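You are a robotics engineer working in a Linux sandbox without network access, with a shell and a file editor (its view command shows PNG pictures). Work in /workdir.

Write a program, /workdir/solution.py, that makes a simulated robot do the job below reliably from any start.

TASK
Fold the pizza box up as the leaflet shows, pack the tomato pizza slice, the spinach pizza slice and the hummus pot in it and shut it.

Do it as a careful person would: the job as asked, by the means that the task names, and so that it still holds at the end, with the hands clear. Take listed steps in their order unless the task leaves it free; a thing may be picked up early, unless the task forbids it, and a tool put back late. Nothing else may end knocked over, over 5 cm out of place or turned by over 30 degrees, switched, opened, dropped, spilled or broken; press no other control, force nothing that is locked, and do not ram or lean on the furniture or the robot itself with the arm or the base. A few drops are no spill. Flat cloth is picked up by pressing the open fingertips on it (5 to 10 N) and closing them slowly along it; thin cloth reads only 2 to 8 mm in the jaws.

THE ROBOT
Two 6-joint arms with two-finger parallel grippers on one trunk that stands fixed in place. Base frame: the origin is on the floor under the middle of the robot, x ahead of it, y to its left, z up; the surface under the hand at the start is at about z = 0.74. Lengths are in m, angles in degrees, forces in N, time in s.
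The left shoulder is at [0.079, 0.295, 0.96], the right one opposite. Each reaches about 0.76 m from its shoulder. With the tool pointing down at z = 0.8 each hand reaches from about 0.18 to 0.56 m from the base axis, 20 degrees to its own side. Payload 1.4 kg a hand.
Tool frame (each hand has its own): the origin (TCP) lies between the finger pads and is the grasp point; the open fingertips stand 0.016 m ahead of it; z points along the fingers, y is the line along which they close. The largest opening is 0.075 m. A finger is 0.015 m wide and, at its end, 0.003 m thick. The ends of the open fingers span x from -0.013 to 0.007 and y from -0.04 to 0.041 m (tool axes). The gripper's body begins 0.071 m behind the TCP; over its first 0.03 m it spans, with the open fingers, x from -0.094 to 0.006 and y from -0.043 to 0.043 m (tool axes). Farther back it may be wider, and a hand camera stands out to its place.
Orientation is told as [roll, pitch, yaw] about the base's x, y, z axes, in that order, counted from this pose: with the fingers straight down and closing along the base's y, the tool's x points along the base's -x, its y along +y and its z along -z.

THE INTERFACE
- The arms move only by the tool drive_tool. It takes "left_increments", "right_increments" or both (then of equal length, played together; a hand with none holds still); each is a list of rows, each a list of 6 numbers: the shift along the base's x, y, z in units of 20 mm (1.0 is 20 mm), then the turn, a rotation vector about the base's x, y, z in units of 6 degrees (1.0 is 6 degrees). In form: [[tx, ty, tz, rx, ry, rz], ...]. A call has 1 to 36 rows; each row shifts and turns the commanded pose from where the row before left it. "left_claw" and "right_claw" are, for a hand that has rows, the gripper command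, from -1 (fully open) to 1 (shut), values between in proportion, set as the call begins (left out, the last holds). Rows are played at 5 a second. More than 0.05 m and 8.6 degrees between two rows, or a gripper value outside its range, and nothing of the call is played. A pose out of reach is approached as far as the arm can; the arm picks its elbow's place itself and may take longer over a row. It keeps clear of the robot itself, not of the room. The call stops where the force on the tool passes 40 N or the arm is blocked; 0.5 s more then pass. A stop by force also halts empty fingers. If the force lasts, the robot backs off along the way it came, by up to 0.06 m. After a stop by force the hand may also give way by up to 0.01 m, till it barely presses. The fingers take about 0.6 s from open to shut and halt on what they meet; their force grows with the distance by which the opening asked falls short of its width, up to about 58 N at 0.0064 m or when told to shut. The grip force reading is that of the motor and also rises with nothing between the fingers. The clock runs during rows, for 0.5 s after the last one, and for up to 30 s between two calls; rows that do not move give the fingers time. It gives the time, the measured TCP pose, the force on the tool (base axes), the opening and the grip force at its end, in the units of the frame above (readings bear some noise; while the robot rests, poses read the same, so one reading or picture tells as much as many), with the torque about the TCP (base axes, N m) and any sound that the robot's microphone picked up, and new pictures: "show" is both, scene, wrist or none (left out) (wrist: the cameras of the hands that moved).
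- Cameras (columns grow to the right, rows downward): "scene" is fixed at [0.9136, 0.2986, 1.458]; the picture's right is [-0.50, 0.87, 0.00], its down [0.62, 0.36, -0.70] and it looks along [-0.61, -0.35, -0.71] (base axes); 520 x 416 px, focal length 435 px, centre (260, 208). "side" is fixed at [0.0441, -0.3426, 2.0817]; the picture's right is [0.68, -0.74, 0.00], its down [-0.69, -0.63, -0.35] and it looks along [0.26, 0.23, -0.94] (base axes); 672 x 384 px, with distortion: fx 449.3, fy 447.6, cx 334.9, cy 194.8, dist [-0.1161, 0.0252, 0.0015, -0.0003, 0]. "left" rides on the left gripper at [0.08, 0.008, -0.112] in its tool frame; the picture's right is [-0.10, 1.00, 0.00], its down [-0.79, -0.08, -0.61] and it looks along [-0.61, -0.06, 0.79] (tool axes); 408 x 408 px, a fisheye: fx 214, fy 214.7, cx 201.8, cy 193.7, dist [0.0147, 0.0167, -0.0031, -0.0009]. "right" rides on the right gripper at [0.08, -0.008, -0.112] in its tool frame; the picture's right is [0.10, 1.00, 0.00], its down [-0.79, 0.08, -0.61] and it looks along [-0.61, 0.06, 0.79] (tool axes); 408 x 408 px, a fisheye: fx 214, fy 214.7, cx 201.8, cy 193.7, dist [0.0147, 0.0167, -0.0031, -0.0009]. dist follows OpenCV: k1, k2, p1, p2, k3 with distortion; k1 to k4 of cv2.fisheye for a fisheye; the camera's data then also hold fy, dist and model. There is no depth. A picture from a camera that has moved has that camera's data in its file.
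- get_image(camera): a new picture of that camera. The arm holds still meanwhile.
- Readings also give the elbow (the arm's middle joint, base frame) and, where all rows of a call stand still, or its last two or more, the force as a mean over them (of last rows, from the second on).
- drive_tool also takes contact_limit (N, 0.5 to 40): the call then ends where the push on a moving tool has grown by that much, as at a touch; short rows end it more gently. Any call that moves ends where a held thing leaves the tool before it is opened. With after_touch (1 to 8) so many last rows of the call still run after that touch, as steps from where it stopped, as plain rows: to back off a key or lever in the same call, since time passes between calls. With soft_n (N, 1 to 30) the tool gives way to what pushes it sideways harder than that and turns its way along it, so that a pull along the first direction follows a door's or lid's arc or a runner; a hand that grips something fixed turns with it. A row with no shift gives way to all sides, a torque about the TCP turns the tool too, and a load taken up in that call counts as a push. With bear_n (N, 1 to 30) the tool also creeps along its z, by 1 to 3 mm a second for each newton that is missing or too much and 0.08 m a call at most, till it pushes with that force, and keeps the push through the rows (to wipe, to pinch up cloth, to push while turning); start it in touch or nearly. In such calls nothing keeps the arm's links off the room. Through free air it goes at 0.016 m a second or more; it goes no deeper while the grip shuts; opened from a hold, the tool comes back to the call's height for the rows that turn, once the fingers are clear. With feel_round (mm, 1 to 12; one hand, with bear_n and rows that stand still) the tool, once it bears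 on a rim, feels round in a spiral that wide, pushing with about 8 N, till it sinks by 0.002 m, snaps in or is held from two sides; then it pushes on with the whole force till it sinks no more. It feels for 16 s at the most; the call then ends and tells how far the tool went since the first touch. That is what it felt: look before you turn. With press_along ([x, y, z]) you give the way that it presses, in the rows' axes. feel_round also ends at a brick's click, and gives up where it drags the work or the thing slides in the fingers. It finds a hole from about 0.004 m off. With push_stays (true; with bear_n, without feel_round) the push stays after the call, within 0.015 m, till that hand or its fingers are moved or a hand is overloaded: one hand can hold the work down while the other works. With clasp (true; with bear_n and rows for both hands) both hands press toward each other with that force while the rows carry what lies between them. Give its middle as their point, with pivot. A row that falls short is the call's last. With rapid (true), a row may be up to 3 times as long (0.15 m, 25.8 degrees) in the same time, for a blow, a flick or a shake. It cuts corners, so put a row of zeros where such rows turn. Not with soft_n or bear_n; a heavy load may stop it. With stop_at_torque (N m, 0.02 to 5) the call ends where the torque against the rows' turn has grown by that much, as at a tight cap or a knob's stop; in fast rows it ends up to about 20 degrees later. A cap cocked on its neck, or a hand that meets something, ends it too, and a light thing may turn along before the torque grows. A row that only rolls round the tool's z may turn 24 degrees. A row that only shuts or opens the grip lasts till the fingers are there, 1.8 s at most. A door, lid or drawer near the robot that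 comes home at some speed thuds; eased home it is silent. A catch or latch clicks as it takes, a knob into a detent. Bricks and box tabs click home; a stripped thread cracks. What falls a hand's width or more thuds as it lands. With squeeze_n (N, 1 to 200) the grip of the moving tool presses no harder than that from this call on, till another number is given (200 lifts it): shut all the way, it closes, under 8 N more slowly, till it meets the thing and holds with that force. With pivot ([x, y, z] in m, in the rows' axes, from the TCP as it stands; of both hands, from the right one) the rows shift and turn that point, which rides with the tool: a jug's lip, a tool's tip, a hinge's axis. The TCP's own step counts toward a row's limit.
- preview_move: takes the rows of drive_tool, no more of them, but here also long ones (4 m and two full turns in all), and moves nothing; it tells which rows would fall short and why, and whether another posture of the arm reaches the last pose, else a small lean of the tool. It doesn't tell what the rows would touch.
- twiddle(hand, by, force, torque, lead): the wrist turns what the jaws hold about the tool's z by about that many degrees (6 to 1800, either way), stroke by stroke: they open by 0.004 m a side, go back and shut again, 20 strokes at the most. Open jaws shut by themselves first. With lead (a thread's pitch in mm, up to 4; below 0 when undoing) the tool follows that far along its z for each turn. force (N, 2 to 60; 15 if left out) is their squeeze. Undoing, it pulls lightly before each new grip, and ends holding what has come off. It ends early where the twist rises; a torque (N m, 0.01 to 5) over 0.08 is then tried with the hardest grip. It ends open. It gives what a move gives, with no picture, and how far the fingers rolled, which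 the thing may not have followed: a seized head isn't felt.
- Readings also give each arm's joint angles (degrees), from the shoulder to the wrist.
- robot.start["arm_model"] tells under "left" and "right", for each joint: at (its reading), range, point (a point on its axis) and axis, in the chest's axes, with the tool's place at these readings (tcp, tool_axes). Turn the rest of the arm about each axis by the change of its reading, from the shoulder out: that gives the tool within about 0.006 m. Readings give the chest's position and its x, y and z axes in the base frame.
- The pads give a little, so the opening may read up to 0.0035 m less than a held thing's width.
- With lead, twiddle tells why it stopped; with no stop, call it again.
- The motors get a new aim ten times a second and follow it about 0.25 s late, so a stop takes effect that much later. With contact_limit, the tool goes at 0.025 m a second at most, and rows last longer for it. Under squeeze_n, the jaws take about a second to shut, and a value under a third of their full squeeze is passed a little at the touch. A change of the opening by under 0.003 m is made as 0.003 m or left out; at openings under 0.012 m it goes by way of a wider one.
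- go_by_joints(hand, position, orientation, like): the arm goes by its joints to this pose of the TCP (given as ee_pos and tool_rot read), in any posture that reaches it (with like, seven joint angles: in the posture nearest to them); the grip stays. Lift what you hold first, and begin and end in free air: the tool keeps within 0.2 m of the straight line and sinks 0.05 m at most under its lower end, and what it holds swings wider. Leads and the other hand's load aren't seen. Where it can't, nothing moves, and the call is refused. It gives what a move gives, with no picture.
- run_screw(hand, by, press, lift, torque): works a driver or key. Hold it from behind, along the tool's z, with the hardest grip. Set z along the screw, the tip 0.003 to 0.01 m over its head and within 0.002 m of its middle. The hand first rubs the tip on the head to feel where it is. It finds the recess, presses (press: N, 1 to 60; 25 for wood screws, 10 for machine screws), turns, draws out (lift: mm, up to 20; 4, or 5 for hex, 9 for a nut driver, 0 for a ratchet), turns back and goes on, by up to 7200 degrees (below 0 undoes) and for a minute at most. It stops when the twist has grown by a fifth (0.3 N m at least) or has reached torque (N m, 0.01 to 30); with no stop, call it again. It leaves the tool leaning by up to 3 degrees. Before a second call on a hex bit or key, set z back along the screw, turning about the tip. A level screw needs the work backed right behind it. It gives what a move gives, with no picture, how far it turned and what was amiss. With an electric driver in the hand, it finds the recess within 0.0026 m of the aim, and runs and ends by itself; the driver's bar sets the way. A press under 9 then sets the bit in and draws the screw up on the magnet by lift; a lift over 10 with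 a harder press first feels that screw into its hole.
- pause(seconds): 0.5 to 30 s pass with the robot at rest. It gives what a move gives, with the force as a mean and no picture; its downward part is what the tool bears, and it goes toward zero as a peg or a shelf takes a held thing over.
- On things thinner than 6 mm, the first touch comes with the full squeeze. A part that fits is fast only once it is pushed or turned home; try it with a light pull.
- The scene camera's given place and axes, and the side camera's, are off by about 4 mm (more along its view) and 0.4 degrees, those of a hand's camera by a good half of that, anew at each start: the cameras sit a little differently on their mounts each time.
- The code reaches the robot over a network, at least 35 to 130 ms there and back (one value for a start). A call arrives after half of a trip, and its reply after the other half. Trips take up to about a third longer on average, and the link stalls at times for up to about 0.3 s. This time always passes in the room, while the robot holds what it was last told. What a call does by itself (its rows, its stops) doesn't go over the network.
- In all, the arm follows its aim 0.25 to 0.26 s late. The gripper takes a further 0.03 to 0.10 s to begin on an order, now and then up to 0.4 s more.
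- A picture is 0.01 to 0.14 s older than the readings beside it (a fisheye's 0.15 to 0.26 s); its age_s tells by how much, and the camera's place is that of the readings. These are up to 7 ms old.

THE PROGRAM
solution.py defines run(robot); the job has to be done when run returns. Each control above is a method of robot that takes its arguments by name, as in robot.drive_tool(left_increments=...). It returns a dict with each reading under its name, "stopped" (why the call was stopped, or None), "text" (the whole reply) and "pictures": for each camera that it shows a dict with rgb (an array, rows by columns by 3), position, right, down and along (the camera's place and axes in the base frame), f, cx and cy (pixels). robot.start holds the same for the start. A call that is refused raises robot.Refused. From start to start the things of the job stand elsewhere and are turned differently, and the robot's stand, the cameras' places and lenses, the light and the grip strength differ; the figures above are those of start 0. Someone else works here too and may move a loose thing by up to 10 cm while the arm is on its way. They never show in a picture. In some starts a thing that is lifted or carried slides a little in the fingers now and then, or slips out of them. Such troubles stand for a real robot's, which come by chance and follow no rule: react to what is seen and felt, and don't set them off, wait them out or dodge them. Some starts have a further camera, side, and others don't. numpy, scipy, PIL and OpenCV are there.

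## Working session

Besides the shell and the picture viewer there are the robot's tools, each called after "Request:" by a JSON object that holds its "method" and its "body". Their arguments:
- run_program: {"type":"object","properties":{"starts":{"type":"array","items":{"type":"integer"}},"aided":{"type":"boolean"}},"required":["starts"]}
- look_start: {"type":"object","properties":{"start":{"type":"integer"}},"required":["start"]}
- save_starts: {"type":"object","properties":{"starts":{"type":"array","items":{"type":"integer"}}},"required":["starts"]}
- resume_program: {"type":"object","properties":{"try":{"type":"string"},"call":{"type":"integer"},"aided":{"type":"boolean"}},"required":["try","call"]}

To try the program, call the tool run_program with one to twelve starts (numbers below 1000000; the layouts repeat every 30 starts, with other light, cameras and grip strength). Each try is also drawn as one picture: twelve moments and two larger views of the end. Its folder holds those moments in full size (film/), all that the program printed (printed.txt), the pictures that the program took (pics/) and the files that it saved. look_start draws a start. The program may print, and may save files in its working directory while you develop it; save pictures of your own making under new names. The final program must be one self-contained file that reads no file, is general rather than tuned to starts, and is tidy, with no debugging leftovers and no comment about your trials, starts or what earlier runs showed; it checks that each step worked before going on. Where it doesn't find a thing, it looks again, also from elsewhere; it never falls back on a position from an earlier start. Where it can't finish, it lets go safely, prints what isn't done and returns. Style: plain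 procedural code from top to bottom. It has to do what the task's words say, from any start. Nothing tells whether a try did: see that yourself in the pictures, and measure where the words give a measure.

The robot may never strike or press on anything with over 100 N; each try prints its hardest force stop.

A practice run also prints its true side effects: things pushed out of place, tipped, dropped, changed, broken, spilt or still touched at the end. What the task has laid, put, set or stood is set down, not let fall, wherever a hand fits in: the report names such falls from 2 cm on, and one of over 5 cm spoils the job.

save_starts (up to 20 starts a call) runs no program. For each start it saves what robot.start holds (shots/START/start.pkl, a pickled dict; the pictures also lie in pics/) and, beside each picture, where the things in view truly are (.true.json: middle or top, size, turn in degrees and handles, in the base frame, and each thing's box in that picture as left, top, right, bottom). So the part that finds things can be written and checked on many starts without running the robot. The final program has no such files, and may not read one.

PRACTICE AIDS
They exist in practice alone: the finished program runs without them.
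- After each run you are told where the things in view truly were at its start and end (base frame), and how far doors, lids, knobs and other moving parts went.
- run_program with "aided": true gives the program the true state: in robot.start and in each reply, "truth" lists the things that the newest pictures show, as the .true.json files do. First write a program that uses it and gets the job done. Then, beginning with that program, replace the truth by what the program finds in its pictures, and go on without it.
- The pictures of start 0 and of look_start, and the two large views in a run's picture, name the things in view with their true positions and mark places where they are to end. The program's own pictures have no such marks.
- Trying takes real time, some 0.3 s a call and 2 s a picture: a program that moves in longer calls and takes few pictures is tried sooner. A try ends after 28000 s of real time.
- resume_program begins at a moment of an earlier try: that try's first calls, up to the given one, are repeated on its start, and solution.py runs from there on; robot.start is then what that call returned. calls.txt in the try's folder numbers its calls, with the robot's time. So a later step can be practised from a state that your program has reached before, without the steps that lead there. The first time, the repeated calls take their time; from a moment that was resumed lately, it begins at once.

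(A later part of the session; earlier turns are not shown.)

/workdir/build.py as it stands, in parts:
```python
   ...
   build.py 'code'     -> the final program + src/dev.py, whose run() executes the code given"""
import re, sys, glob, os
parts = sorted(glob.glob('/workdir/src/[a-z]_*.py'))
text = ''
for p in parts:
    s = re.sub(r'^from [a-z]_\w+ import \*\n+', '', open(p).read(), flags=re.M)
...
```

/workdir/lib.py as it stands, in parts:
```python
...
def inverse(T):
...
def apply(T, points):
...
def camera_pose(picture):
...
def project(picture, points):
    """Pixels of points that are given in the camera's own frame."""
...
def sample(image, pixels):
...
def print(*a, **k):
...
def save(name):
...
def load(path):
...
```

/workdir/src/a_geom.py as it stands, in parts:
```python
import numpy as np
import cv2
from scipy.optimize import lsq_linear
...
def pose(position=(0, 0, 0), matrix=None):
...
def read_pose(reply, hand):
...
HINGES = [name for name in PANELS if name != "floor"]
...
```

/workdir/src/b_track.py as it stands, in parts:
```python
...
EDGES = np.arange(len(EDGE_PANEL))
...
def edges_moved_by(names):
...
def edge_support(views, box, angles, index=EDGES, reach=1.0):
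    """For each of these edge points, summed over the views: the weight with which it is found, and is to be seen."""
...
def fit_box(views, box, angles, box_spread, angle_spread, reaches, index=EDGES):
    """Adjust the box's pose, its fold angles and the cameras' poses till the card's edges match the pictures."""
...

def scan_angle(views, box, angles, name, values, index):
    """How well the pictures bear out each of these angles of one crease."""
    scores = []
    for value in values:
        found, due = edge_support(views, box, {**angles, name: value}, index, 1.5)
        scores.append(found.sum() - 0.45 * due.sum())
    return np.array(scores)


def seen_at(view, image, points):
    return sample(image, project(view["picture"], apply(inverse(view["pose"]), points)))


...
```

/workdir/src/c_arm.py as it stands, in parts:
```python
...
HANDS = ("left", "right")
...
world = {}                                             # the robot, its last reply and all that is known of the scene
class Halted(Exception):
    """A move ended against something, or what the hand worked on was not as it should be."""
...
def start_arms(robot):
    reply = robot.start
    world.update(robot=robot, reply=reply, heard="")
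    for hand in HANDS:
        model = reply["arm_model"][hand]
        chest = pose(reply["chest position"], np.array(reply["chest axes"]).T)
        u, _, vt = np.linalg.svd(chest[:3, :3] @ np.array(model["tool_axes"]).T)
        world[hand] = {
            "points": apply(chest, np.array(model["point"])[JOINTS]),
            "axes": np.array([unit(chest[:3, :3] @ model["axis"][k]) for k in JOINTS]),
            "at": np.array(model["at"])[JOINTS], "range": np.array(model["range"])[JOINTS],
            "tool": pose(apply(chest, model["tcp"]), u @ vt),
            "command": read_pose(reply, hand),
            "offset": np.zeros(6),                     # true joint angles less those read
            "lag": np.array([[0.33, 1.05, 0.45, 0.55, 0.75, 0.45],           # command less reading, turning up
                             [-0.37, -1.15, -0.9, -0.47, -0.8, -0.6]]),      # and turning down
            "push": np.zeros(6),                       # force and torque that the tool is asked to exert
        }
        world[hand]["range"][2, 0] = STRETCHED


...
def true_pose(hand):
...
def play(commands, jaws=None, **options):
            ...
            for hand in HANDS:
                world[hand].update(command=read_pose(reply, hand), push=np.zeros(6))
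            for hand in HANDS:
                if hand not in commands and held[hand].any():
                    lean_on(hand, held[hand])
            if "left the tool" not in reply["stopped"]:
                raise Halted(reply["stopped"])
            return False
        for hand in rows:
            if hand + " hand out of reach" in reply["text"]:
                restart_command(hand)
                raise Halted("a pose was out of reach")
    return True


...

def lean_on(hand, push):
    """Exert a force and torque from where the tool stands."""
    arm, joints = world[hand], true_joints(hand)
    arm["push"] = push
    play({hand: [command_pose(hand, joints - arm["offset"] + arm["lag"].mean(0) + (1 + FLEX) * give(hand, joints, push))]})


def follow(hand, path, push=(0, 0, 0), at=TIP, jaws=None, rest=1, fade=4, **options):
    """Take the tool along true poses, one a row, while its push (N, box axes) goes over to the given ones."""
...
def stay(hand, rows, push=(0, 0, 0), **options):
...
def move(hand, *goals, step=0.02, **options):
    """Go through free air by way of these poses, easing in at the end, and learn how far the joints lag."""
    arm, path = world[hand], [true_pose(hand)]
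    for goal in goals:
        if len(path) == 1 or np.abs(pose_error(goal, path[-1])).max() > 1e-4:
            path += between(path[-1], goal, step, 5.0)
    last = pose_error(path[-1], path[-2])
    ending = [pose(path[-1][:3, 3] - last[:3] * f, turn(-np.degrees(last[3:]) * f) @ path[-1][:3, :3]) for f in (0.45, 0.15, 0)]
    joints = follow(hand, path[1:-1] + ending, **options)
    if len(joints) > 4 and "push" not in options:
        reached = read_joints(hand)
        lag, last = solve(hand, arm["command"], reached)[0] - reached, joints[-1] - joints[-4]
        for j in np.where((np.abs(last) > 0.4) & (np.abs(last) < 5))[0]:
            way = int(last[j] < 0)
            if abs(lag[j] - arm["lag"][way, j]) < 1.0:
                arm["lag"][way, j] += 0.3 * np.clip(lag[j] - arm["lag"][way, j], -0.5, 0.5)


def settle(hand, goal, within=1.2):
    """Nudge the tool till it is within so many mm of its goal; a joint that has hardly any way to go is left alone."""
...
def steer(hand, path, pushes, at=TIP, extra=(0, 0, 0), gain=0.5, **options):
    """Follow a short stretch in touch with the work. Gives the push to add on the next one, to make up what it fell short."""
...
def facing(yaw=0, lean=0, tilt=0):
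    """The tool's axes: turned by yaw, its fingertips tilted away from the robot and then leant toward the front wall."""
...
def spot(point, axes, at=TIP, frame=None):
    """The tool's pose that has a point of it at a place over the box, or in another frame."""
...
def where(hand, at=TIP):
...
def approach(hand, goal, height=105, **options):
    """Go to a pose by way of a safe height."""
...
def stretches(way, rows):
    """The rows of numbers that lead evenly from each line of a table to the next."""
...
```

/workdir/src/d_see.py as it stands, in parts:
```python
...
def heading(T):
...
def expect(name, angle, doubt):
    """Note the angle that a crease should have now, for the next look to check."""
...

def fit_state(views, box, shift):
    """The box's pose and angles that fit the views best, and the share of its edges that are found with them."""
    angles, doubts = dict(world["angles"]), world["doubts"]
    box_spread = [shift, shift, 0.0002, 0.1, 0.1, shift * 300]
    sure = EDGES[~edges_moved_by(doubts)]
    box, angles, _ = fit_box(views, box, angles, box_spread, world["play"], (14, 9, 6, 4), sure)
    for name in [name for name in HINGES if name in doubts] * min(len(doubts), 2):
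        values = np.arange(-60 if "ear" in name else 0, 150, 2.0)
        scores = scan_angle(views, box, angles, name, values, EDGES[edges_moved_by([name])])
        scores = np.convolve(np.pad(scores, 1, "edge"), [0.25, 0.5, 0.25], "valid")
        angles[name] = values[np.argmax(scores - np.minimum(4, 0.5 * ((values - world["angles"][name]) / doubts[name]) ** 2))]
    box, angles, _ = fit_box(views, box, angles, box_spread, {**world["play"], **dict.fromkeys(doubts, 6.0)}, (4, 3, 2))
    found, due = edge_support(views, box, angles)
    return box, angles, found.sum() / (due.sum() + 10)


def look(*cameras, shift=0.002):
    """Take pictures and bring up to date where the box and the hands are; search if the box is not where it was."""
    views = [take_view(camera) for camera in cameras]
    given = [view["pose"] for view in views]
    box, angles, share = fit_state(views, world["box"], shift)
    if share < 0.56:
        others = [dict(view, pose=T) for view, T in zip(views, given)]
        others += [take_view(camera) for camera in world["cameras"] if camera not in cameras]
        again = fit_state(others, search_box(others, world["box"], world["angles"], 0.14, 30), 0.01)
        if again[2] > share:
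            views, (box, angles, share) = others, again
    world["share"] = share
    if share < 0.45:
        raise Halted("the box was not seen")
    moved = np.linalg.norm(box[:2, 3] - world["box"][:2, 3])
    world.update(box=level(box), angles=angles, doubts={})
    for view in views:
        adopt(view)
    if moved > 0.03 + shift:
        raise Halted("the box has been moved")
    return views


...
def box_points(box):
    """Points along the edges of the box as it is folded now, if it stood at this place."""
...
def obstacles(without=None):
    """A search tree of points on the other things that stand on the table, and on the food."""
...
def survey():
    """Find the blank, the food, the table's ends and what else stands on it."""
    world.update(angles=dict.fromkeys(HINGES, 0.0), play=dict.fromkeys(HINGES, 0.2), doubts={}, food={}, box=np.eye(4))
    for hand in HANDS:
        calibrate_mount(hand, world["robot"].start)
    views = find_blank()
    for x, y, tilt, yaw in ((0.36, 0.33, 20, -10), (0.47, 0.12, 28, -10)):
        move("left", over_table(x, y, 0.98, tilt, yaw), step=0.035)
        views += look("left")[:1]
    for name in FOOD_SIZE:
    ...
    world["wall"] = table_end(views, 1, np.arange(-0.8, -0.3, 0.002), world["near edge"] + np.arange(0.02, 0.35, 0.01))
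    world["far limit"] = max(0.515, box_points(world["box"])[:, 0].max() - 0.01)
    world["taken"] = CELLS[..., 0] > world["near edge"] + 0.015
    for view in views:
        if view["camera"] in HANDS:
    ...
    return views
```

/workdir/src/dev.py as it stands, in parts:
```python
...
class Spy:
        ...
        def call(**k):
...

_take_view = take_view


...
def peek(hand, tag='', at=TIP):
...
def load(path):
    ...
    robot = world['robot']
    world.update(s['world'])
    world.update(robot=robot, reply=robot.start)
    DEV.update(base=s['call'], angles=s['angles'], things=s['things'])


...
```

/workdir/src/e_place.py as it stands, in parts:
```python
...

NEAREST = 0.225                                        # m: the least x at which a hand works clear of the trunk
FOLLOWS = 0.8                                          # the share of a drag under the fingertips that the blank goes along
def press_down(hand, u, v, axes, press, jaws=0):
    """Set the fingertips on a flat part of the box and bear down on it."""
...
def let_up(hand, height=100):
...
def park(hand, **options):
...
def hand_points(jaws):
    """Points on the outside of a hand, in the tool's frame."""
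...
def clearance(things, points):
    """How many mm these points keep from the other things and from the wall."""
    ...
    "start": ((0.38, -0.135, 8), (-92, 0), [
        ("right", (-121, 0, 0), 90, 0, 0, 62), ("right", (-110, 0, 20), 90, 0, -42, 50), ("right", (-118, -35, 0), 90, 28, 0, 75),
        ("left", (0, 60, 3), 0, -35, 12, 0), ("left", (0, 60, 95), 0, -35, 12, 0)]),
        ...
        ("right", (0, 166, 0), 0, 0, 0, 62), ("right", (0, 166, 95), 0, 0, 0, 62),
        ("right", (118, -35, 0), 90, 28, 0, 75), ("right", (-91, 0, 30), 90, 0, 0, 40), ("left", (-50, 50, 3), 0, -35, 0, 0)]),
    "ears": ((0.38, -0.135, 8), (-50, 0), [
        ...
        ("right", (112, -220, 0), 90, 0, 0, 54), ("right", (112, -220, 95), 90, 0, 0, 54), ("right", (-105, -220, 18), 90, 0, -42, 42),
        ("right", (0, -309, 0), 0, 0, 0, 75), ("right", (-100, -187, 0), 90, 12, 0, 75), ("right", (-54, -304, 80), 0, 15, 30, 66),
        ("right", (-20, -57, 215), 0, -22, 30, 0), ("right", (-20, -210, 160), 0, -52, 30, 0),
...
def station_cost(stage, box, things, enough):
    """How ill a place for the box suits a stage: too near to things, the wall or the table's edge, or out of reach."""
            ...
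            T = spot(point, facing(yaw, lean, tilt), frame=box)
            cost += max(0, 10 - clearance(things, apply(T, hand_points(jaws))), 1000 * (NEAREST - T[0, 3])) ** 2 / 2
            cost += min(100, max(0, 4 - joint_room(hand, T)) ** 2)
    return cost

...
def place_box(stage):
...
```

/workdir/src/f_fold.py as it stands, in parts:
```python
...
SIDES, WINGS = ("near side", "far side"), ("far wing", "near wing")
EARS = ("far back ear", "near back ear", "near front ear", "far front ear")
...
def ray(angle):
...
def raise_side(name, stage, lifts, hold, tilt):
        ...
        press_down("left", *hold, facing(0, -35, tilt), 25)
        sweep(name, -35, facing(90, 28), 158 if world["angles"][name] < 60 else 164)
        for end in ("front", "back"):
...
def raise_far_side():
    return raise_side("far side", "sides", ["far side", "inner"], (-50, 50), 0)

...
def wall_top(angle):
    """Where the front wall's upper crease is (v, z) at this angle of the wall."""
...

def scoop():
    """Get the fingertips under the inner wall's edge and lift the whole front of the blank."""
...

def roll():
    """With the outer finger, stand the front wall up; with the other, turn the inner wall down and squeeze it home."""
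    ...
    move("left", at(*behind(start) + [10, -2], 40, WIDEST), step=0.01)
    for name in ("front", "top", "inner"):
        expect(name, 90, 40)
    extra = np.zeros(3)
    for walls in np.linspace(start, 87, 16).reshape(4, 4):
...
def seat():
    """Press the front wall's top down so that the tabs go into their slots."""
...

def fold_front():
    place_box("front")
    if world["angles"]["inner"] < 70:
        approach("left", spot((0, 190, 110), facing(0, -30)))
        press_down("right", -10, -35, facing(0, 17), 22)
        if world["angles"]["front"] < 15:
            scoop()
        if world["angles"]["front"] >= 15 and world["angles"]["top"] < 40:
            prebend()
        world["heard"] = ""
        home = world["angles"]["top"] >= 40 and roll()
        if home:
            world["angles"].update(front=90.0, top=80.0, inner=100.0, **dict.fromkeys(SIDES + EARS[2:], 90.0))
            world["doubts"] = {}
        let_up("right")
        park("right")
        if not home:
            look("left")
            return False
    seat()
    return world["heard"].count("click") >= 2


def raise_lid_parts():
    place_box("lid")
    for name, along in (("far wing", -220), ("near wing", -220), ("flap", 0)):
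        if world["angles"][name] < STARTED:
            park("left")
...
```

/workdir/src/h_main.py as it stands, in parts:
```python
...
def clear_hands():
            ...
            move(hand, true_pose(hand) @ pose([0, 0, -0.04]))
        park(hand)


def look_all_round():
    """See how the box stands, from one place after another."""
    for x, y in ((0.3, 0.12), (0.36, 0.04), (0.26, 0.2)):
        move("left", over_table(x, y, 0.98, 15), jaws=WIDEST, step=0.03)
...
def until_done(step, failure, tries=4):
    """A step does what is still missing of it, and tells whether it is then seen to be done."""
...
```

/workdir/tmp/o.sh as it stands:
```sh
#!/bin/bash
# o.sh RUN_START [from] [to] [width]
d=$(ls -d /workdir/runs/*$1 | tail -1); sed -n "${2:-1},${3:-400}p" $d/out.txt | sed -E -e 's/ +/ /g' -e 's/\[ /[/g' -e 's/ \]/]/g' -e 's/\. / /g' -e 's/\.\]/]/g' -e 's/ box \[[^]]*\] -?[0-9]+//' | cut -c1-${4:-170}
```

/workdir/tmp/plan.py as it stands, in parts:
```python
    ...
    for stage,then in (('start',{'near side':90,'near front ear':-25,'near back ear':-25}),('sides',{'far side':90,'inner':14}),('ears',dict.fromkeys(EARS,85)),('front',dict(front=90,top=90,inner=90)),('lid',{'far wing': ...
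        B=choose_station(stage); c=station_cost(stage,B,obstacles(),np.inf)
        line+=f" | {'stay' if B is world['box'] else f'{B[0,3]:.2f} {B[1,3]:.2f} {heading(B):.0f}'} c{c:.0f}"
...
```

Request:
{"method": "run_program", "body": {"starts": [7], "aided": true}}

```text
start 7: the program ran to its end; ended at 18 s after 92 calls; force stops 0; side effects: none; picture: runs/073_start7/film.png
truly, at the start (base frame, m): pizza box middle [0.459, -0.171, 0.741], turned 160.0 degrees; tomato pizza slice middle [0.36, 0.145, 0.748], turned -29.0 degrees; pizza box inside top [0.458, -0.173, 0.743], turned 160.0 degrees; spinach pizza slice middle [0.687, 0.049, 0.748], turned 29.0 degrees; hummus pot middle [0.591, 0.056, 0.75], turned -96.0 degrees; burner body middle [0.513, 0.48, 0.788], turned -90.0 degrees; pizza box right side middle [0.349, -0.132, 0.741], turned to 0.0 degrees (shut 90.0, open 0.0); small flame crown middle [0.348, 0.312, 0.75], turned -90.0 degrees; pizza box right back ear middle [0.314, -0.232, 0.741], turned to 0.0 degrees (shut 90.0, open 0.0); pizza box right front ear middle [0.385, -0.031, 0.741], turned to -0.0 degrees (shut 90.0, open 0.0); enamel ring middle [0.458, 0.277, 0.747], turned -90.0 degrees; pizza box back wall middle [0.423, -0.271, 0.741], turned to -0.0 degrees (shut 90.0, open 0.0); small enamel disc middle [0.348, 0.24, 0.747], turned -90.0 degrees; pizza box right lid wing middle [0.288, -0.334, 0.741], turned to 0.0 degrees (shut 90.0, open 0.0); pizza box front wall middle [0.494, -0.071, 0.741], turned to -0.0 degrees (shut 90.0, open 0.0); pizza box wall top middle [0.504, -0.045, 0.741], turned to -0.0 degrees (shut 90.0, open 0.0)
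truly, at the end (base frame, m): pizza box middle [0.459, -0.171, 0.741], turned 160.0 degrees; tomato pizza slice middle [0.36, 0.145, 0.748], turned -29.0 degrees; pizza box inside top [0.458, -0.173, 0.743], turned 160.0 degrees; spinach pizza slice middle [0.687, 0.049, 0.748], turned 29.0 degrees; hummus pot middle [0.591, 0.056, 0.75], turned -96.0 degrees; small flame crown middle [0.348, 0.312, 0.75], turned -90.0 degrees; pizza box right lid wing middle [0.288, -0.334, 0.741], turned to 0.0 degrees (shut 90.0, open 0.0); small enamel disc middle [0.348, 0.24, 0.747], turned -90.0 degrees; pizza box lid middle [0.389, -0.366, 0.741], turned to 0.0 degrees (shut 90.0, open 0.0); pizza box right back ear middle [0.314, -0.232, 0.741], turned to 0.0 degrees (shut 90.0, open 0.0); pizza box back wall middle [0.423, -0.271, 0.741], turned to -0.0 degrees (shut 90.0, open 0.0); pizza box lid flap middle [0.356, -0.457, 0.741], turned to 0.0 degrees (shut 90.0, open 0.0); enamel ring middle [0.458, 0.277, 0.747], turned -90.0 degrees; pan support middle [0.459, 0.144, 0.781], turned 90.0 degrees; pan support middle [0.503, 0.144, 0.781], turned 90.0 degrees; pizza box left lid wing middle [0.487, -0.405, 0.741], turned to 0.0 degrees (shut 90.0, open 0.0)
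truly, parts that move: pizza box right side turns from 90 (shut) to 0 (open) degrees: 0 at the start, 0 to 0 on the way, 0 at the end; pizza box right back ear turns from 90 (shut) to 0 (open) degrees: 0 at the start, 0 to 0 on the way, 0 at the end; pizza box right front ear turns from 90 (shut) to 0 (open) degrees: -0 at the start, -0 to -0 on the way, -0 at the end; pizza box back wall turns from 90 (shut) to 0 (open) degrees: -0 at the start, -0 to -0 on the way, -0 at the end; pizza box right lid wing turns from 90 (shut) to 0 (open) degrees: 0 at the start, 0 to 0 on the way, 0 at the end; pizza box front wall turns from 90 (shut) to 0 (open) degrees: -0 at the start, -0 to -0 on the way, -0 at the end; pizza box wall top turns from 90 (shut) to 0 (open) degrees: -0 at the start, -0 to -0 on the way, -0 at the end; pizza box lid turns from 90 (shut) to 0 (open) degrees: 0 at the start, 0 to 0 on the way, 0 at the end
```

```bash
cd /workdir && cat $(ls -d runs/*_start7 | tail -1)/out.txt | cut -c1-200 | tr -d "'"
```

```text
l-35 0 [-0.2:0.27body, -0.15:0.27body, -0.1:0.27body, -0.05:0.27body, 0.0:0.27body]
l-35 16 [-0.2:0.29body, -0.15:0.29body, -0.1:0.29body, -0.05:0.29body, 0.0:0.29body]
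l-35 25 [-0.2:0.29body, -0.15:0.29body, -0.1:0.30body, -0.05:0.30body, 0.0:0.30body]
l-35t12 0 [-0.2:0.29body, -0.15:0.29body, -0.1:0.29body, -0.05:0.29body, 0.0:0.29body]
l-35t12 16 [-0.2:0.31body, -0.15:0.32body, -0.1:0.32body, -0.05:0.33body, 0.0:0.33body]
l-35t12 25 [-0.2:0.31body, -0.15:0.32body, -0.1:0.32body, -0.05:0.33body, 0.0:0.34body]
l-20t8 0 [-0.2:0.28body, -0.15:0.28body, -0.1:0.28body, -0.05:0.28body, 0.0:0.28body]
l-20t8 16 [-0.2:0.30body, -0.15:0.30body, -0.1:0.30body, -0.05:0.30body, 0.0:0.30body]
l-20t8 25 [-0.2:0.30body, -0.15:0.30body, -0.1:0.31body, -0.05:0.31body, 0.0:0.32body]
y-30 l-35 0 [-0.2:0.26body, -0.15:0.26body, -0.1:0.26body, -0.05:0.26body, 0.0:0.26body]
y-30 l-35 16 [-0.2:0.28body, -0.15:0.29body, -0.1:0.29body, -0.05:0.29body, 0.0:0.29body]
y-30 l-35 25 [-0.2:0.28body, -0.15:0.29body, -0.1:0.29body, -0.05:0.29body, 0.0:0.30body]
r17 0 [-0.3:0.24body, -0.25:0.24body, -0.2:0.24body, -0.15:0.24body, -0.1:0.24body]
r17 16 [-0.3:0.25body, -0.25:0.25body, -0.2:0.25body, -0.15:0.25body, -0.1:0.26body]
r17 25 [-0.3:0.24body, -0.25:0.25body, -0.2:0.25body, -0.15:0.26body, -0.1:0.26body]
r90 0 [-0.3:0.23body, -0.25:0.23body, -0.2:0.23body, -0.15:0.23body, -0.1:0.23body]
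r90 16 [-0.3:0.25body, -0.25:0.24body, -0.2:0.24body, -0.15:0.24body, -0.1:0.24body]
r90 25 [-0.3:0.25body, -0.25:0.25body, -0.2:0.25body, -0.15:0.25body, -0.1:0.25body]
end: call 92 t 7.0 real 24 s cpu 4 s
```

```bash
cd /workdir && python3 - <<'EOF'
import json,glob,sys,pickle
sys.path.insert(0,'/workdir')
from lib import *
from PIL import Image
names=set()
for f in glob.glob('shots/0/pics/*.true.json'):
    j=json.load(open(f))
    for t in (j if isinstance(j,list) else j['things']): names.add(t['name'])
print([n for n in names if 'pizza box' not in n])
ims=[]
for s in (0,21,15,11):
    st=pickle.load(open(f'shots/{s}/start.pkl','rb'))
    for cam in ('right',):
        p=st['pictures'][cam]; T=camera_pose(p)
        g=np.stack(np.meshgrid(np.arange(-0.5,0.3,0.002),np.arange(0.8,0.15,-0.002)),-1)
        P=np.stack([g[...,1],-g[...,0]-0.2,np.full(g.shape[:2],0.74)],-1)
        im=sample(p['rgb'],project(p,apply(inverse(T),P))).copy()
        for x in (0.5,0.55,0.6): im[int((0.8-x)/0.002),::3]=(255,0,0)
        ims.append(im)
Image.fromarray(np.vstack([np.hstack(ims[:2]),np.hstack(ims[2:])])).save('tmp/m.png')
EOF
```

```text
['spinach pizza slice', 'hummus pot', 'pan support', 'drying block', 'tomato pizza slice']
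```

View /workdir/tmp/m.png

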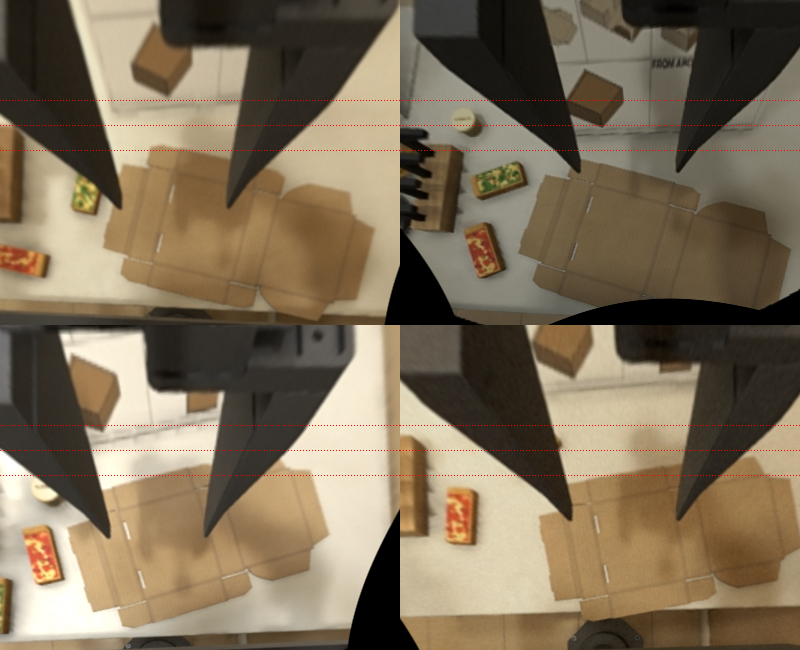

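```bash
cd /workdir && cat > tmp/ed.py <<'EOF'
def sub(path, old, new, count=1):
    path='/workdir/src/'+path if '/' not in path else path
    s=open(path).read()
    assert old in s, (path, old[:70])
    open(path,'w').write(s.replace(old,new,count))
def cut(path, start, end, new):
    path='/workdir/src/'+path
    s=open(path).read()
    a=s.index(start); b=s.index(end,a) if end else len(s)
    open(path,'w').write(s[:a]+new+s[b:])
EOF
python3 - <<'EOF'
import sys; sys.path.insert(0,'/workdir/tmp')
from ed import *
sub('d_see.py','world["far limit"] = max(0.515, box_points(world["box"])[:, 0].max() - 0.01)','world["far limit"] = box_points(world["box"])[:, 0].max() + 0.03')
sub('tmp/plan.py','world["far limit"] = max(0.515, box_points(world["box"])[:, 0].max() - 0.01)','world["far limit"] = box_points(world["box"])[:, 0].max() + 0.03')
cut('b_track.py','def scan_angle(','def seen_at(','''def scan_angles(views, box, tries, index, reach):
    """How well the pictures bear out each of these sets of angles."""
    supports = [edge_support(views, box, angles, index, reach) for angles in tries]
    return np.array([found.sum() - 0.45 * due.sum() for found, due in supports])


''')
cut('d_see.py','def fit_state(','def look(','''def best_angles(views, box, angles, name):
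    """Try all angles of a crease that is in doubt; the front wall's go together with the bend above it."""
    index = EDGES[edges_moved_by([name])]
    if name == "front":
        tries = [{"front": wall, "top": bend / 2, "inner": bend / 2} for wall in np.arange(0, 100, 3.0) for bend in np.arange(0, 190, 6.0)]
        scores = 2 * scan_angles(views, box, [{**angles, **one} for one in tries], index[::2], 3.0)
    else:
        tries = [{name: angle} for angle in np.arange(-60 if "ear" in name else 0, 150, 2.0)]
        scores = scan_angles(views, box, [{**angles, **one} for one in tries], index, 1.5)
        scores = np.convolve(np.pad(scores, 1, "edge"), [0.25, 0.5, 0.25], "valid")
    surprise = np.array([sum((one[key] - world["angles"][key]) ** 2 for key in one) for one in tries]) / world["doubts"][name] ** 2
    return tries[np.argmax(scores - np.minimum(4, surprise / 2))]


def fit_state(views, box, shift):
    """The box's pose and angles that fit the views best, and the share of its edges that are found with them."""
    angles, doubts = dict(world["angles"]), world["doubts"]
    box_spread = [shift, shift, 0.0002, 0.1, 0.1, shift * 300]
    sure = EDGES[~edges_moved_by(doubts)]
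    box, angles, _ = fit_box(views, box, angles, box_spread, world["play"], (14, 9, 6, 4), sure)
    scanned = [name for name in HINGES if name in doubts and name not in ("top", "inner")]
    for name in scanned * min(len(scanned), 2):
        angles.update(best_angles(views, box, angles, name))
    box, angles, _ = fit_box(views, box, angles, box_spread, {**world["play"], **dict.fromkeys(doubts, 6.0)}, (4, 3, 2))
    found, due = edge_support(views, box, angles)
    return box, angles, found.sum() / (due.sum() + 10)


''')
sub('e_place.py','NEAREST = 0.225                                        # m: the least x at which a hand works clear of the trunk','TRUNK = 0.187                                          # m: the least x for any part of a hand; more when it bears down')
sub('e_place.py','''            cost += max(0, 10 - clearance(things, apply(T, hand_points(jaws))), 1000 * (NEAREST - T[0, 3])) ** 2 / 2
''','''            points = apply(T, hand_points(jaws))
            cost += max(0, 10 - clearance(things, points), 1000 * (TRUNK - points[points[:, 2] < 0.88, 0].min()) + 30 * (point[2] < 4)) ** 2 / 2
''')
sub('e_place.py','points[points[:, 2] < 0.88, 0].min())','points[points[:, 2] < 0.88, 0].min(initial=1))')
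sub('e_place.py','''("right", (-121, 0, 0), 90, 0, 0, 62), ("right", (-110, 0, 20), 90, 0, -42, 50), ("right", (-118, -35, 0), 90, 28, 0, 75),''','''("right", (-114, 0, 0), 90, 0, 0, 50), ("right", (-110, 0, 20), 90, 0, -42, 50), ("right", (-112, -35, 5), 90, 28, 0, 75),''')
sub('e_place.py','("right", (118, -35, 0), 90, 28, 0, 75), ("right", (-91','("right", (118, -35, 5), 90, 28, 0, 75), ("right", (-91')
sub('e_place.py','''("right", (0, -309, 0), 0, 0, 0, 75), ("right", (-100, -187, 0), 90, 12, 0, 75),''','''("right", (-107, -220, 0), 90, 0, 0, 42),
        ("right", (0, -309, 0), 0, 0, 0, 75), ("right", (-100, -187, 5), 90, 12, 0, 75),''')
sub('e_place.py','("left", (-50, 50, 3), 0, -35, 0, 0)','("left", (-45, 50, 3), 0, -35, 0, 0)')
sub('f_fold.py','(-50, 50), 0)','(-45, 50), 0)')
sub('f_fold.py','158 if world["angles"][name] < 60 else 164','155 if world["angles"][name] < 60 else 162')
cut('c_arm.py','''        for hand in rows:
            if hand + " hand out of reach"''','def lean_on(','''        for hand, short in re.findall(r"(left|right) hand out of reach[^:]*: row ([\\d, ]+)", reply["text"]):
            if int(short.split(",")[-1]) == len(call.get(hand + "_increments", ())):
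                world[hand]["adrift"] = True
                raise Halted("a pose was out of reach")
    return True


def restart_command(hand):
    """Make the commanded pose known again after the arm has fallen short of it."""
    reply = world["reply"]
    world["reply"] = world["robot"].go_by_joints(hand=hand, position=reply[hand + "_ee_pos"], orientation=reply[hand + "_tool_rot"],
                                                 like=reply[hand + "_joint angles"])
    world[hand].update(command=read_pose(reply, hand), push=np.zeros(6), adrift=False)


''')
sub('c_arm.py','''            for hand in HANDS:
                world[hand].update(command=read_pose(reply, hand), push=np.zeros(6))''','''            for hand in HANDS:
                world[hand].update(command=read_pose(reply, hand), push=np.zeros(6), adrift=False)''')
sub('c_arm.py','''            "command": read_pose(reply, hand),
''','''            "command": read_pose(reply, hand), "adrift": False,
''')
sub('c_arm.py','if len(joints) > 4 and "push" not in options:','if len(joints) > 4 and "push" not in options and not arm["adrift"]:')
sub('a_geom.py','import numpy as np\n','import re\n\nimport numpy as np\n')
sub('h_main.py','''        park(hand)

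''','''        park(hand)
    for hand in HANDS:
        if world[hand]["adrift"]:
            restart_command(hand)

''')
cut('f_fold.py','def scoop():','def roll():','''def front_bend():
    """How far the inner wall is turned over against the front wall."""
    return world["angles"]["top"] + world["angles"]["inner"]


def expect_front(wall, bend):
    for name, angle in (("front", wall), ("top", bend / 2), ("inner", bend / 2)):
        expect(name, angle, 20)


def scoop():
    """Get the fingertips under the inner wall's edge and lift the whole front of the blank."""
    def at(v, z):
        return spot((-10, v, z), facing(0, -30))

    approach("left", at(196, 30), jaws=0, squeeze_n=200)
    look("left")
    move("left", at(196, 5), step=0.008)
    settle("left", at(196, 3), 2)
    expect_front(38, 22)
    for way in ([(196, 3, 0, 0), (183, 2.5, -1, 0), (179, 15, -1.5, 0), (174, 29, -2, 0), (168, 39.5, -2.3, 0)],
                [(168, 39.5, -2, 0), (152, 56, -2.5, 0), (130, 70, -2.5, 0), (105, 79, -2.5, -0.5), (85, 81, -2.5, -1)]):
        extra = np.zeros(3)
        for rows in stretches(way, 4):
            extra = steer("left", [at(*row[:2]) for row in rows], np.c_[np.zeros(4), rows[:, 2:]], extra=extra)
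    follow("left", [at(*row) for row in np.linspace((95, 84), (150, 100), 5)])
    move("left", spot((-30, 120, 125), facing(0, -5, 15)))
    look("left", "right")


def prebend(short):
    """Clamp the inner wall and the wall's top, so many mm short of the front wall, and bend them over against that."""
    def at(wall, slope, back=0):
        return spot((-10 - 0.27 * back, *(wall_top(wall) + (short + back) * ray(slope))), facing(0, slope - 90, 15))

    def now():
        return world["angles"]["front"], world["angles"]["front"] + front_bend()

    approach("left", at(*now(), 70), jaws=36, squeeze_n=200)
    look("left")
    wall, slope = now()
    move("left", at(wall, slope), step=0.01)
    settle("left", at(wall, slope))
    expect_front(23, 65)
    peek("left", "in")
    follow("left", [at(wall, slope)] * 5, jaws=0)
    peek("left", "clamped")
    for way, count in (([(wall, slope, 2.5), (3, 101, min(6, 2 + 0.2 * wall))], 3), ([(3, 101, 3.6), (40, 95, -1.6)], 2)):
        extra = np.zeros(3)
        for rows in np.split(stretches(way, 4 * count)[0], count):
            if where("left")[2] < wall_top(wall)[1] + short + 16:
                extra = steer("left", [at(*row[:2]) for row in rows], [(0, *(row[2] * ray(row[0] - 90))) for row in rows], extra=extra, gain=0.4)
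                peek("left", f"{rows[-1, :2]}")
    stay("left", 3, jaws=36)
    move("left", true_pose("left") @ pose([0, 0, -0.07]), spot((-30, 120, 125), facing(0, -5, 15)))
    look("left", "right")


''')
sub('f_fold.py','''    for name in ("front", "top", "inner"):
        expect(name, 90, 40)
''','''    expect_front(70, 120)
''')
cut('f_fold.py','def fold_front():','def raise_lid_parts','''def fold_front():
    if front_bend() < 165:
        place_box("front")
        approach("left", spot((0, 190, 110), facing(0, -30)))
        press_down("right", -10, -35, facing(0, 17), 22)
        if world["angles"]["front"] < 15:
            scoop()
        short = 5.0
        for _ in range(3):
            before = front_bend()
            if before < 54 and world["angles"]["front"] + before > 30:
                prebend(short)
                short += 3 if front_bend() < before + 10 else -2.5
        world["heard"] = ""
        if front_bend() >= 54 and roll():
            world["angles"].update(front=90.0, top=80.0, inner=100.0, **dict.fromkeys(SIDES + EARS[2:], 90.0))
            world["doubts"] = {}
        else:
            look("left", "right")
        let_up("right")
    if front_bend() >= 165:
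        park("right")
        seat()
    return front_bend() >= 165 and world["heard"].count("click") >= 2


''')
sub('dev.py','''_take_view = take_view
''','''_choose = choose_station


def choose_station(stage):
    B = _choose(stage)
    if B is not world['box']:
        print(f"station {stage} {B[0, 3]:.3f} {B[1, 3]:.3f} {heading(B):.0f} cost {station_cost(stage, B, obstacles(), np.inf):.0f}, here {station_cost(stage, world['box'], obstacles(), np.inf):.0f}")
    return B


_take_view = take_view
''')
sub('dev.py',"    world.update(s['world'])\n","    world.update(s['world'])\n    for h in HANDS:\n        world[h].setdefault('adrift', False)\n")
sub('tmp/plan.py',"B=choose_station(stage)","B=lib._choose(stage)")
EOF
./build.py - <<'EOF'
load('072_start14/04_fold_ears')
for step in (fold_front, raise_lid_parts, stand_back):
    until_done(step, step.__name__, 2)
EOF
python3 tmp/plan.py | awk '{ $2="";$3="";$4="";$5=""; print}'
```

```text
1617 lines
0     (0.34 -0.09 -11) | 0.38 -0.14 -11 c32 | 0.38 -0.14 4 c0 | stay c0 | stay c0 | 0.37 -0.05 6 c0 | stay c0 1.1s
1     (0.46 -0.26 -16) | 0.38 -0.15 -16 c0 | 0.38 -0.16 8 c0 | 0.38 -0.17 4 c0 | stay c0 | 0.38 -0.06 6 c0 | stay c0 0.8s
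2     (0.43 -0.16 18) | 0.40 -0.14 18 c0 | stay c0 | stay c0 | 0.38 -0.14 8 c0 | 0.38 -0.05 6 c0 | stay c0 0.2s
3     (0.41 -0.19 -5) | stay c0 | 0.38 -0.15 8 c0 | 0.37 -0.14 12 c0 | 0.38 -0.15 8 c0 | 0.38 -0.05 6 c0 | stay c0 0.3s
4     (0.49 -0.01 22) | 0.40 -0.14 22 c0 | 0.38 -0.14 8 c0 | stay c0 | stay c0 | 0.38 -0.05 6 c0 | stay c0 0.2s
5     (0.40 -0.10 21) | stay c0 | 0.38 -0.14 8 c0 | stay c0 | stay c0 | 0.38 -0.05 6 c0 | stay c0 0.2s
6     (0.47 -0.20 -17) | 0.44 -0.16 -17 c0 | 0.41 -0.17 8 c0 | stay c0 | 0.40 -0.16 8 c0 | 0.40 -0.05 10 c0 | 0.42 -0.05 2 c0 1.9s
7     (0.46 -0.17 -20) | 0.38 -0.14 -20 c0 | 0.38 -0.14 8 c0 | stay c0 | stay c0 | 0.38 -0.05 6 c0 | stay c0 0.2s
8     (0.42 -0.11 20) | 0.40 -0.14 20 c0 | stay c0 | stay c0 | 0.38 -0.14 8 c0 | 0.38 -0.05 6 c0 | stay c0 0.2s
9     (0.45 -0.18 -11) | 0.38 -0.15 -11 c0 | 0.38 -0.16 8 c0 | 0.37 -0.20 8 c0 | 0.39 -0.16 12 c0 | 0.37 -0.06 6 c0 | stay c0 2.7s
10     (0.50 -0.06 5) | 0.43 -0.11 5 c33 | 0.39 -0.11 0 c41 | stay c0 | stay c0 | 0.39 -0.01 10 c0 | 0.41 -0.05 2 c0 14.0s
11     (0.37 -0.18 9) | 0.39 -0.15 9 c0 | stay c0 | stay c0 | stay c0 | 0.38 -0.05 6 c0 | stay c0 0.2s
12     (0.51 -0.16 -21) | 0.38 -0.14 -21 c0 | 0.38 -0.14 8 c0 | 0.38 -0.15 8 c0 | stay c0 | 0.38 -0.05 6 c0 | stay c0 0.2s
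13     (0.49 -0.26 9) | 0.44 -0.21 9 c0 | 0.41 -0.18 4 c0 | 0.40 -0.14 8 c0 | stay c0 | 0.39 -0.05 10 c0 | 0.41 -0.12 -2 c2 5.1s
14     (0.43 -0.14 -39) | 0.41 -0.10 -39 c7 | 0.38 -0.14 8 c0 | stay c1 | stay c0 | 0.38 -0.05 6 c0 | stay c0 1.2s
15     (0.36 -0.05 15) | 0.39 -0.14 15 c4 | stay c0 | stay c0 | stay c0 | 0.38 -0.05 6 c0 | stay c0 0.4s
16     (0.47 -0.19 -8) | 0.38 -0.18 -8 c0 | 0.39 -0.18 8 c0 | 0.40 -0.20 0 c0 | 0.37 -0.18 8 c0 | 0.38 -0.09 6 c0 | stay c0 3.3s
17     (0.40 -0.16 9) | stay c0 | stay c0 | stay c0 | stay c0 | 0.38 -0.05 6 c0 | stay c0 0.2s
18     (0.46 -0.08 -11) | 0.39 -0.14 -11 c0 | 0.38 -0.14 8 c0 | stay c0 | stay c0 | 0.38 -0.05 6 c0 | stay c0 0.2s
19     (0.50 -0.17 0) | 0.44 -0.21 0 c3 | 0.41 -0.22 12 c1 | stay c1 | 0.42 -0.15 20 c41 | 0.39 -0.11 10 c0 | 0.42 -0.11 -2 c0 22.1s
20     (0.45 -0.10 7) | 0.39 -0.14 7 c0 | stay c0 | stay c0 | stay c0 | 0.38 -0.05 6 c0 | stay c0 0.2s
21     (0.34 -0.12 -14) | 0.37 -0.14 -14 c30 | 0.38 -0.14 4 c0 | 0.38 -0.16 4 c0 | stay c0 | 0.37 -0.05 6 c0 | stay c0 1.2s
22     (0.41 0.02 -7) | 0.38 -0.14 -7 c0 | 0.38 -0.14 8 c0 | stay c0 | stay c0 | 0.38 -0.05 6 c0 | stay c0 0.2s
23     (0.43 -0.20 -24) | 0.39 -0.18 -24 c0 | 0.39 -0.18 8 c0 | 0.39 -0.17 4 c0 | 0.36 -0.18 4 c2 | 0.38 -0.08 6 c0 | stay c0 2.1s
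24     (0.51 -0.15 -27) | 0.41 -0.14 -27 c0 | 0.40 -0.17 8 c0 | stay c0 | 0.39 -0.15 12 c0 | 0.38 -0.05 10 c0 | 0.40 -0.04 6 c0 1.1s
25     (0.48 -0.19 -1) | 0.38 -0.15 -1 c0 | stay c2 | 0.36 -0.17 12 c0 | 0.39 -0.17 8 c0 | 0.38 -0.05 6 c0 | stay c0 1.2s
26     (0.43 -0.17 -24) | 0.39 -0.14 -24 c0 | 0.38 -0.15 8 c0 | 0.37 -0.14 8 c0 | stay c0 | 0.38 -0.06 6 c0 | stay c0 0.3s
27     (0.47 -0.19 -4) | 0.38 -0.17 -4 c0 | 0.38 -0.18 8 c0 | stay c0 | 0.37 -0.18 4 c1 | 0.38 -0.08 6 c0 | stay c0 1.4s
28     (0.39 -0.12 4) | stay c0 | stay c0 | stay c0 | stay c0 | 0.38 -0.05 6 c0 | stay c0 0.1s
29     (0.45 -0.12 -24) | 0.39 -0.14 -24 c0 | 0.38 -0.14 8 c0 | stay c0 | 0.39 -0.15 8 c0 | 0.38 -0.05 6 c0 | stay c0 0.2s
```

Request:
{"method": "resume_program", "body": {"try": "072_start14", "call": 240, "aided": true}}

```text
start 14: the program ran to its end; ended at 598 s after 70 calls; force stops 0; side effects: none; picture: runs/074_start14/film.png
truly, at the start (base frame, m): pizza box middle [0.429, -0.143, 0.741], turned 141.0 degrees; tomato pizza slice middle [0.331, 0.203, 0.748], turned 167.0 degrees; pizza box inside top [0.428, -0.145, 0.743], turned 141.0 degrees; spinach pizza slice middle [0.458, 0.129, 0.748], turned -101.0 degrees; hummus pot middle [0.589, 0.051, 0.75], turned 6.0 degrees; pizza box right back ear middle [0.272, -0.153, 0.741], turned to 0.0 degrees (shut 90.0, open 0.0); pan support middle [0.409, 0.244, 0.781], turned 90.0 degrees; pizza box back wall middle [0.363, -0.226, 0.741], turned to -0.0 degrees (shut 90.0, open 0.0); pizza box right front ear middle [0.406, 0.013, 0.741], turned to -0.0 degrees (shut 90.0, open 0.0); pizza box right lid wing middle [0.215, -0.241, 0.741], turned to 0.0 degrees (shut 90.0, open 0.0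); pizza box right side middle [0.338, -0.071, 0.741], turned to 0.0 degrees (shut 90.0, open 0.0); pan support middle [0.453, 0.244, 0.781], turned 90.0 degrees; pizza box lid middle [0.299, -0.305, 0.741], turned to 0.0 degrees (shut 90.0, open 0.0); pan support middle [0.497, 0.244, 0.781], turned 90.0 degrees; drying block middle [0.475, 0.258, 0.752], turned -90.0 degrees; pizza box left back ear middle [0.453, -0.298, 0.741], turned to 0.0 degrees (shut 90.0, open 0.0)
truly, at the end (base frame, m): pizza box middle [0.38, -0.075, 0.741], turned -179.0 degrees; tomato pizza slice middle [0.331, 0.203, 0.748], turned 167.0 degrees; pizza box inside top [0.38, -0.077, 0.743], turned -179.0 degrees; spinach pizza slice middle [0.458, 0.129, 0.748], turned -101.0 degrees; hummus pot middle [0.589, 0.051, 0.75], turned 6.0 degrees; pizza box inner wall middle [0.378, 0.037, 0.8], turned to 63.8 degrees (shut 90.0, open 0.0); pizza box right lid wing middle [0.278, -0.288, 0.743], turned to 0.1 degrees (shut 90.0, open 0.0); pizza box wall top middle [0.378, 0.046, 0.776], turned to 12.6 degrees (shut 90.0, open 0.0); pizza box right back ear middle [0.316, -0.158, 0.768], turned to 83.0 degrees (shut 90.0, open 0.0); pizza box lid middle [0.384, -0.283, 0.743], turned to -0.8 degrees (shut 90.0, open 0.0); pizza box right front ear middle [0.314, 0.005, 0.768], turned to 83.7 degrees (shut 90.0, open 0.0); pizza box lid flap middle [0.386, -0.379, 0.743], turned to 0.8 degrees (shut 90.0, open 0.0); pizza box front wall middle [0.378, 0.025, 0.757], turned to 39.9 degrees (shut 90.0, open 0.0); pizza box back wall middle [0.382, -0.182, 0.742], turned to 1.0 degrees (shut 90.0, open 0.0); pan support middle [0.409, 0.244, 0.781], turned 90.0 degrees; pizza box left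 front ear middle [0.444, 0.009, 0.769], turned to 80.2 degrees (shut 90.0, open 0.0)
truly, parts that move: pizza box right back ear turns from 90 (shut) to 0 (open) degrees: 0 at the start, -53.4 to 160.7 on the way, 83 at the end; pizza box back wall turns from 90 (shut) to 0 (open) degrees: -0 at the start, -1.2 to 15.6 on the way, 1 at the end; pizza box right front ear turns from 90 (shut) to 0 (open) degrees: -0 at the start, -53.4 to 160.1 on the way, 83.7 at the end; pizza box right lid wing turns from 90 (shut) to 0 (open) degrees: 0 at the start, 0 to 0.1 on the way, 0.1 at the end; pizza box right side turns from 90 (shut) to 0 (open) degrees: 0 at the start, 0 to 153.5 on the way, 85.7 at the end; pizza box lid turns from 90 (shut) to 0 (open) degrees: 0 at the start, -0.8 to 5.7 on the way, -0.8 at the end; pizza box left back ear turns from 90 (shut) to 0 (open) degrees: 0 at the start, -69.7 to 154.7 on the way, 80.7 at the end; pizza box lid flap turns from 90 (shut) to 0 (open) degrees: 0 at the start, 0 to 0.8 on the way, 0.8 at the end
```

```bash
cd /workdir; tmp/o.sh _start14 1 400 170 | grep -v " x .* r at" | head -120
```

```text
> fold_front 
 > press_down right -10 -35 22
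 look#0 right 0.85 corr [-1 1 0] err [-9 7] -1.5 {nbe: 84, nfe: 84, ns: 90, fbe: 81, fs: 90, inner: 10, ffe: 80} 
 > scoop 
 look#1 left 0.80 corr [1 -0 -1] err [-9 8] -1.0 
 look#2 left,right 0.88 corr [-3 -3 1] [1 1 2] err [-7 6] -1.6 {ns: 87, front: 36, fs: 85, top: 3, inner: 20} OFF {top: 11/3, inner: 14/20}
 > prebend 
 look#3 left 0.89 corr [0 1 1] err [-7 6] -1.4 OFF {top: 11/3, inner: 13/20}
 in l at [-10.5 124.9 33] F [0 0 0] w 36.0 
 clamped l at [-9.2 124.2 34.1] F [0 0 0] w 2.6 {front: 34, top: 14, inner: 14}
 [24.4 72.8] l at [-8.7 126.8 29.7] F [0.1 1.2 -4] w 2.6 {front: 27, top: 35}
 [13.7 86.9] l at [-8.3 130.4 19.8] F [-0 0.7 -5.7] w 2.6 {front: 12, top: 63}
 [3 101] l at [-7.8 129.4 20.1] F [0.1 -0.3 -8.5] w 2.9 {front: 10, top: 74, inner: 17}
 [21.5 98] l at [-7.2 127.8 26.5] F [-0.1 0.2 -1.2] w 2.9 {front: 17, top: 69, inner: 14}
 [40 95] l at [-7.7 120.2 40.7] F [-0.2 -1.3 0.5] w 2.3 {front: 36, top: 52, inner: 8}
 look#4 left,right 0.92 corr [-1 -0 -4] [1 0 -0] err [-6 6] -1.6 {front: 32, top: 38, inner: 16} OFF {top: 27/38, inner: 29/16}
 > roll 
 look#5 left 0.90 corr [2 0 3] err [-7 5] -1.1 OFF {top: 27/38, inner: 28/16}
 43 l at [-7.9 109.9 27.5] F [-0.2 -0.7 1.6] w 75.1 {front: 42}
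 58 l at [-8.2 103.5 33.3] F [-0.3 -1.4 2.2] w 75.1 {front: 54, ffe: 83}
 72 l at [-8.6 98.2 36.2] F [-0.5 -2.5 2.1] w 75.1 {nfe: 86, front: 65, ffe: 85}
 87 l at [-8.6 89.6 39.7] F [-0.5 -4 1] w 75.1 {nfe: 89, front: 82, ffe: 88}
 [85 39 40 50] l at [-9.5 99.9 35.2] F [-0.3 -5.4 -1.1] w 52.8 {nfe: 85, front: 55, top: 51, inner: 47, ffe: 83}
 [85 38 20 44] l at [-8.9 91.1 40.7] F [-0.3 -5.8 -3.7] w 48.1 {front: 69, top: 14, inner: 90, ffe: 86}
 [85 38 2 41] l at [-7.8 79.7 44.4] F [-0.3 -5.3 -5.5] w 46.7 {nfe: 89, front: 85, top: 0, inner: 104, ffe: 89}
 NOTE left hand out of reach, approached as far as the arm can: row 4 (row 4: the arm would meet the other arm; short by 0.007 m and 1.0 degrees)
 [84 30 0 36] l at [-7.2 76.2 45] F [-0.2 -4.5 -10.3] w 46.7 
 [83.5 22 0 29] l at [-6.7 73.5 45.2] F [0 -3.9 -10.5] w 46.4 
 [83 17 0 22] l at [-6.4 72.1 45] F [0.3 -3.2 -10.5] w 46.4 {front: 82, inner: 107}
 look#6 left,right 0.66 corr [-5 3 -5] [0 1 0] err [-5 10] -1.5 tilt 11 {back: 11, nfe: 87, front: 68, top: 4, ffe: 86} OFF {back: 0/11, front: 77/68, top: 38/4, inner: 4
saved 01_fold_front at call 294 t 576.4
> fold_front 
 > press_down right -10 -35 22
 ! Halted the box was not seen
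 ! Halted the box was not seen
> clear_hands 
look#7 left,right,scene,side 0.79 corr [5 -1 8] [-1 -0 -4] err [-5 3] -0.4 {back: 1, nfe: 84, front: 40, top: 13, inner: 64, ffe: 80} OFF {front: 80/40, top: 37/13, inner
Traceback (most recent call last):
 File "solution.py", line 1790, in dev_run
 script()
 ~~~~~~^^
 File "solution.py", line 1801, in script
 until_done(step, step.__name__, 2)
 ~~~~~~~~~~^^^^^^^^^^^^^^^^^^^^^^^^
 File "solution.py", line 1616, in until_done
 raise NotDone(failure)
<run_path>.NotDone: fold_front

end: call 310 t 597.5 real 96 s cpu 9 s
```

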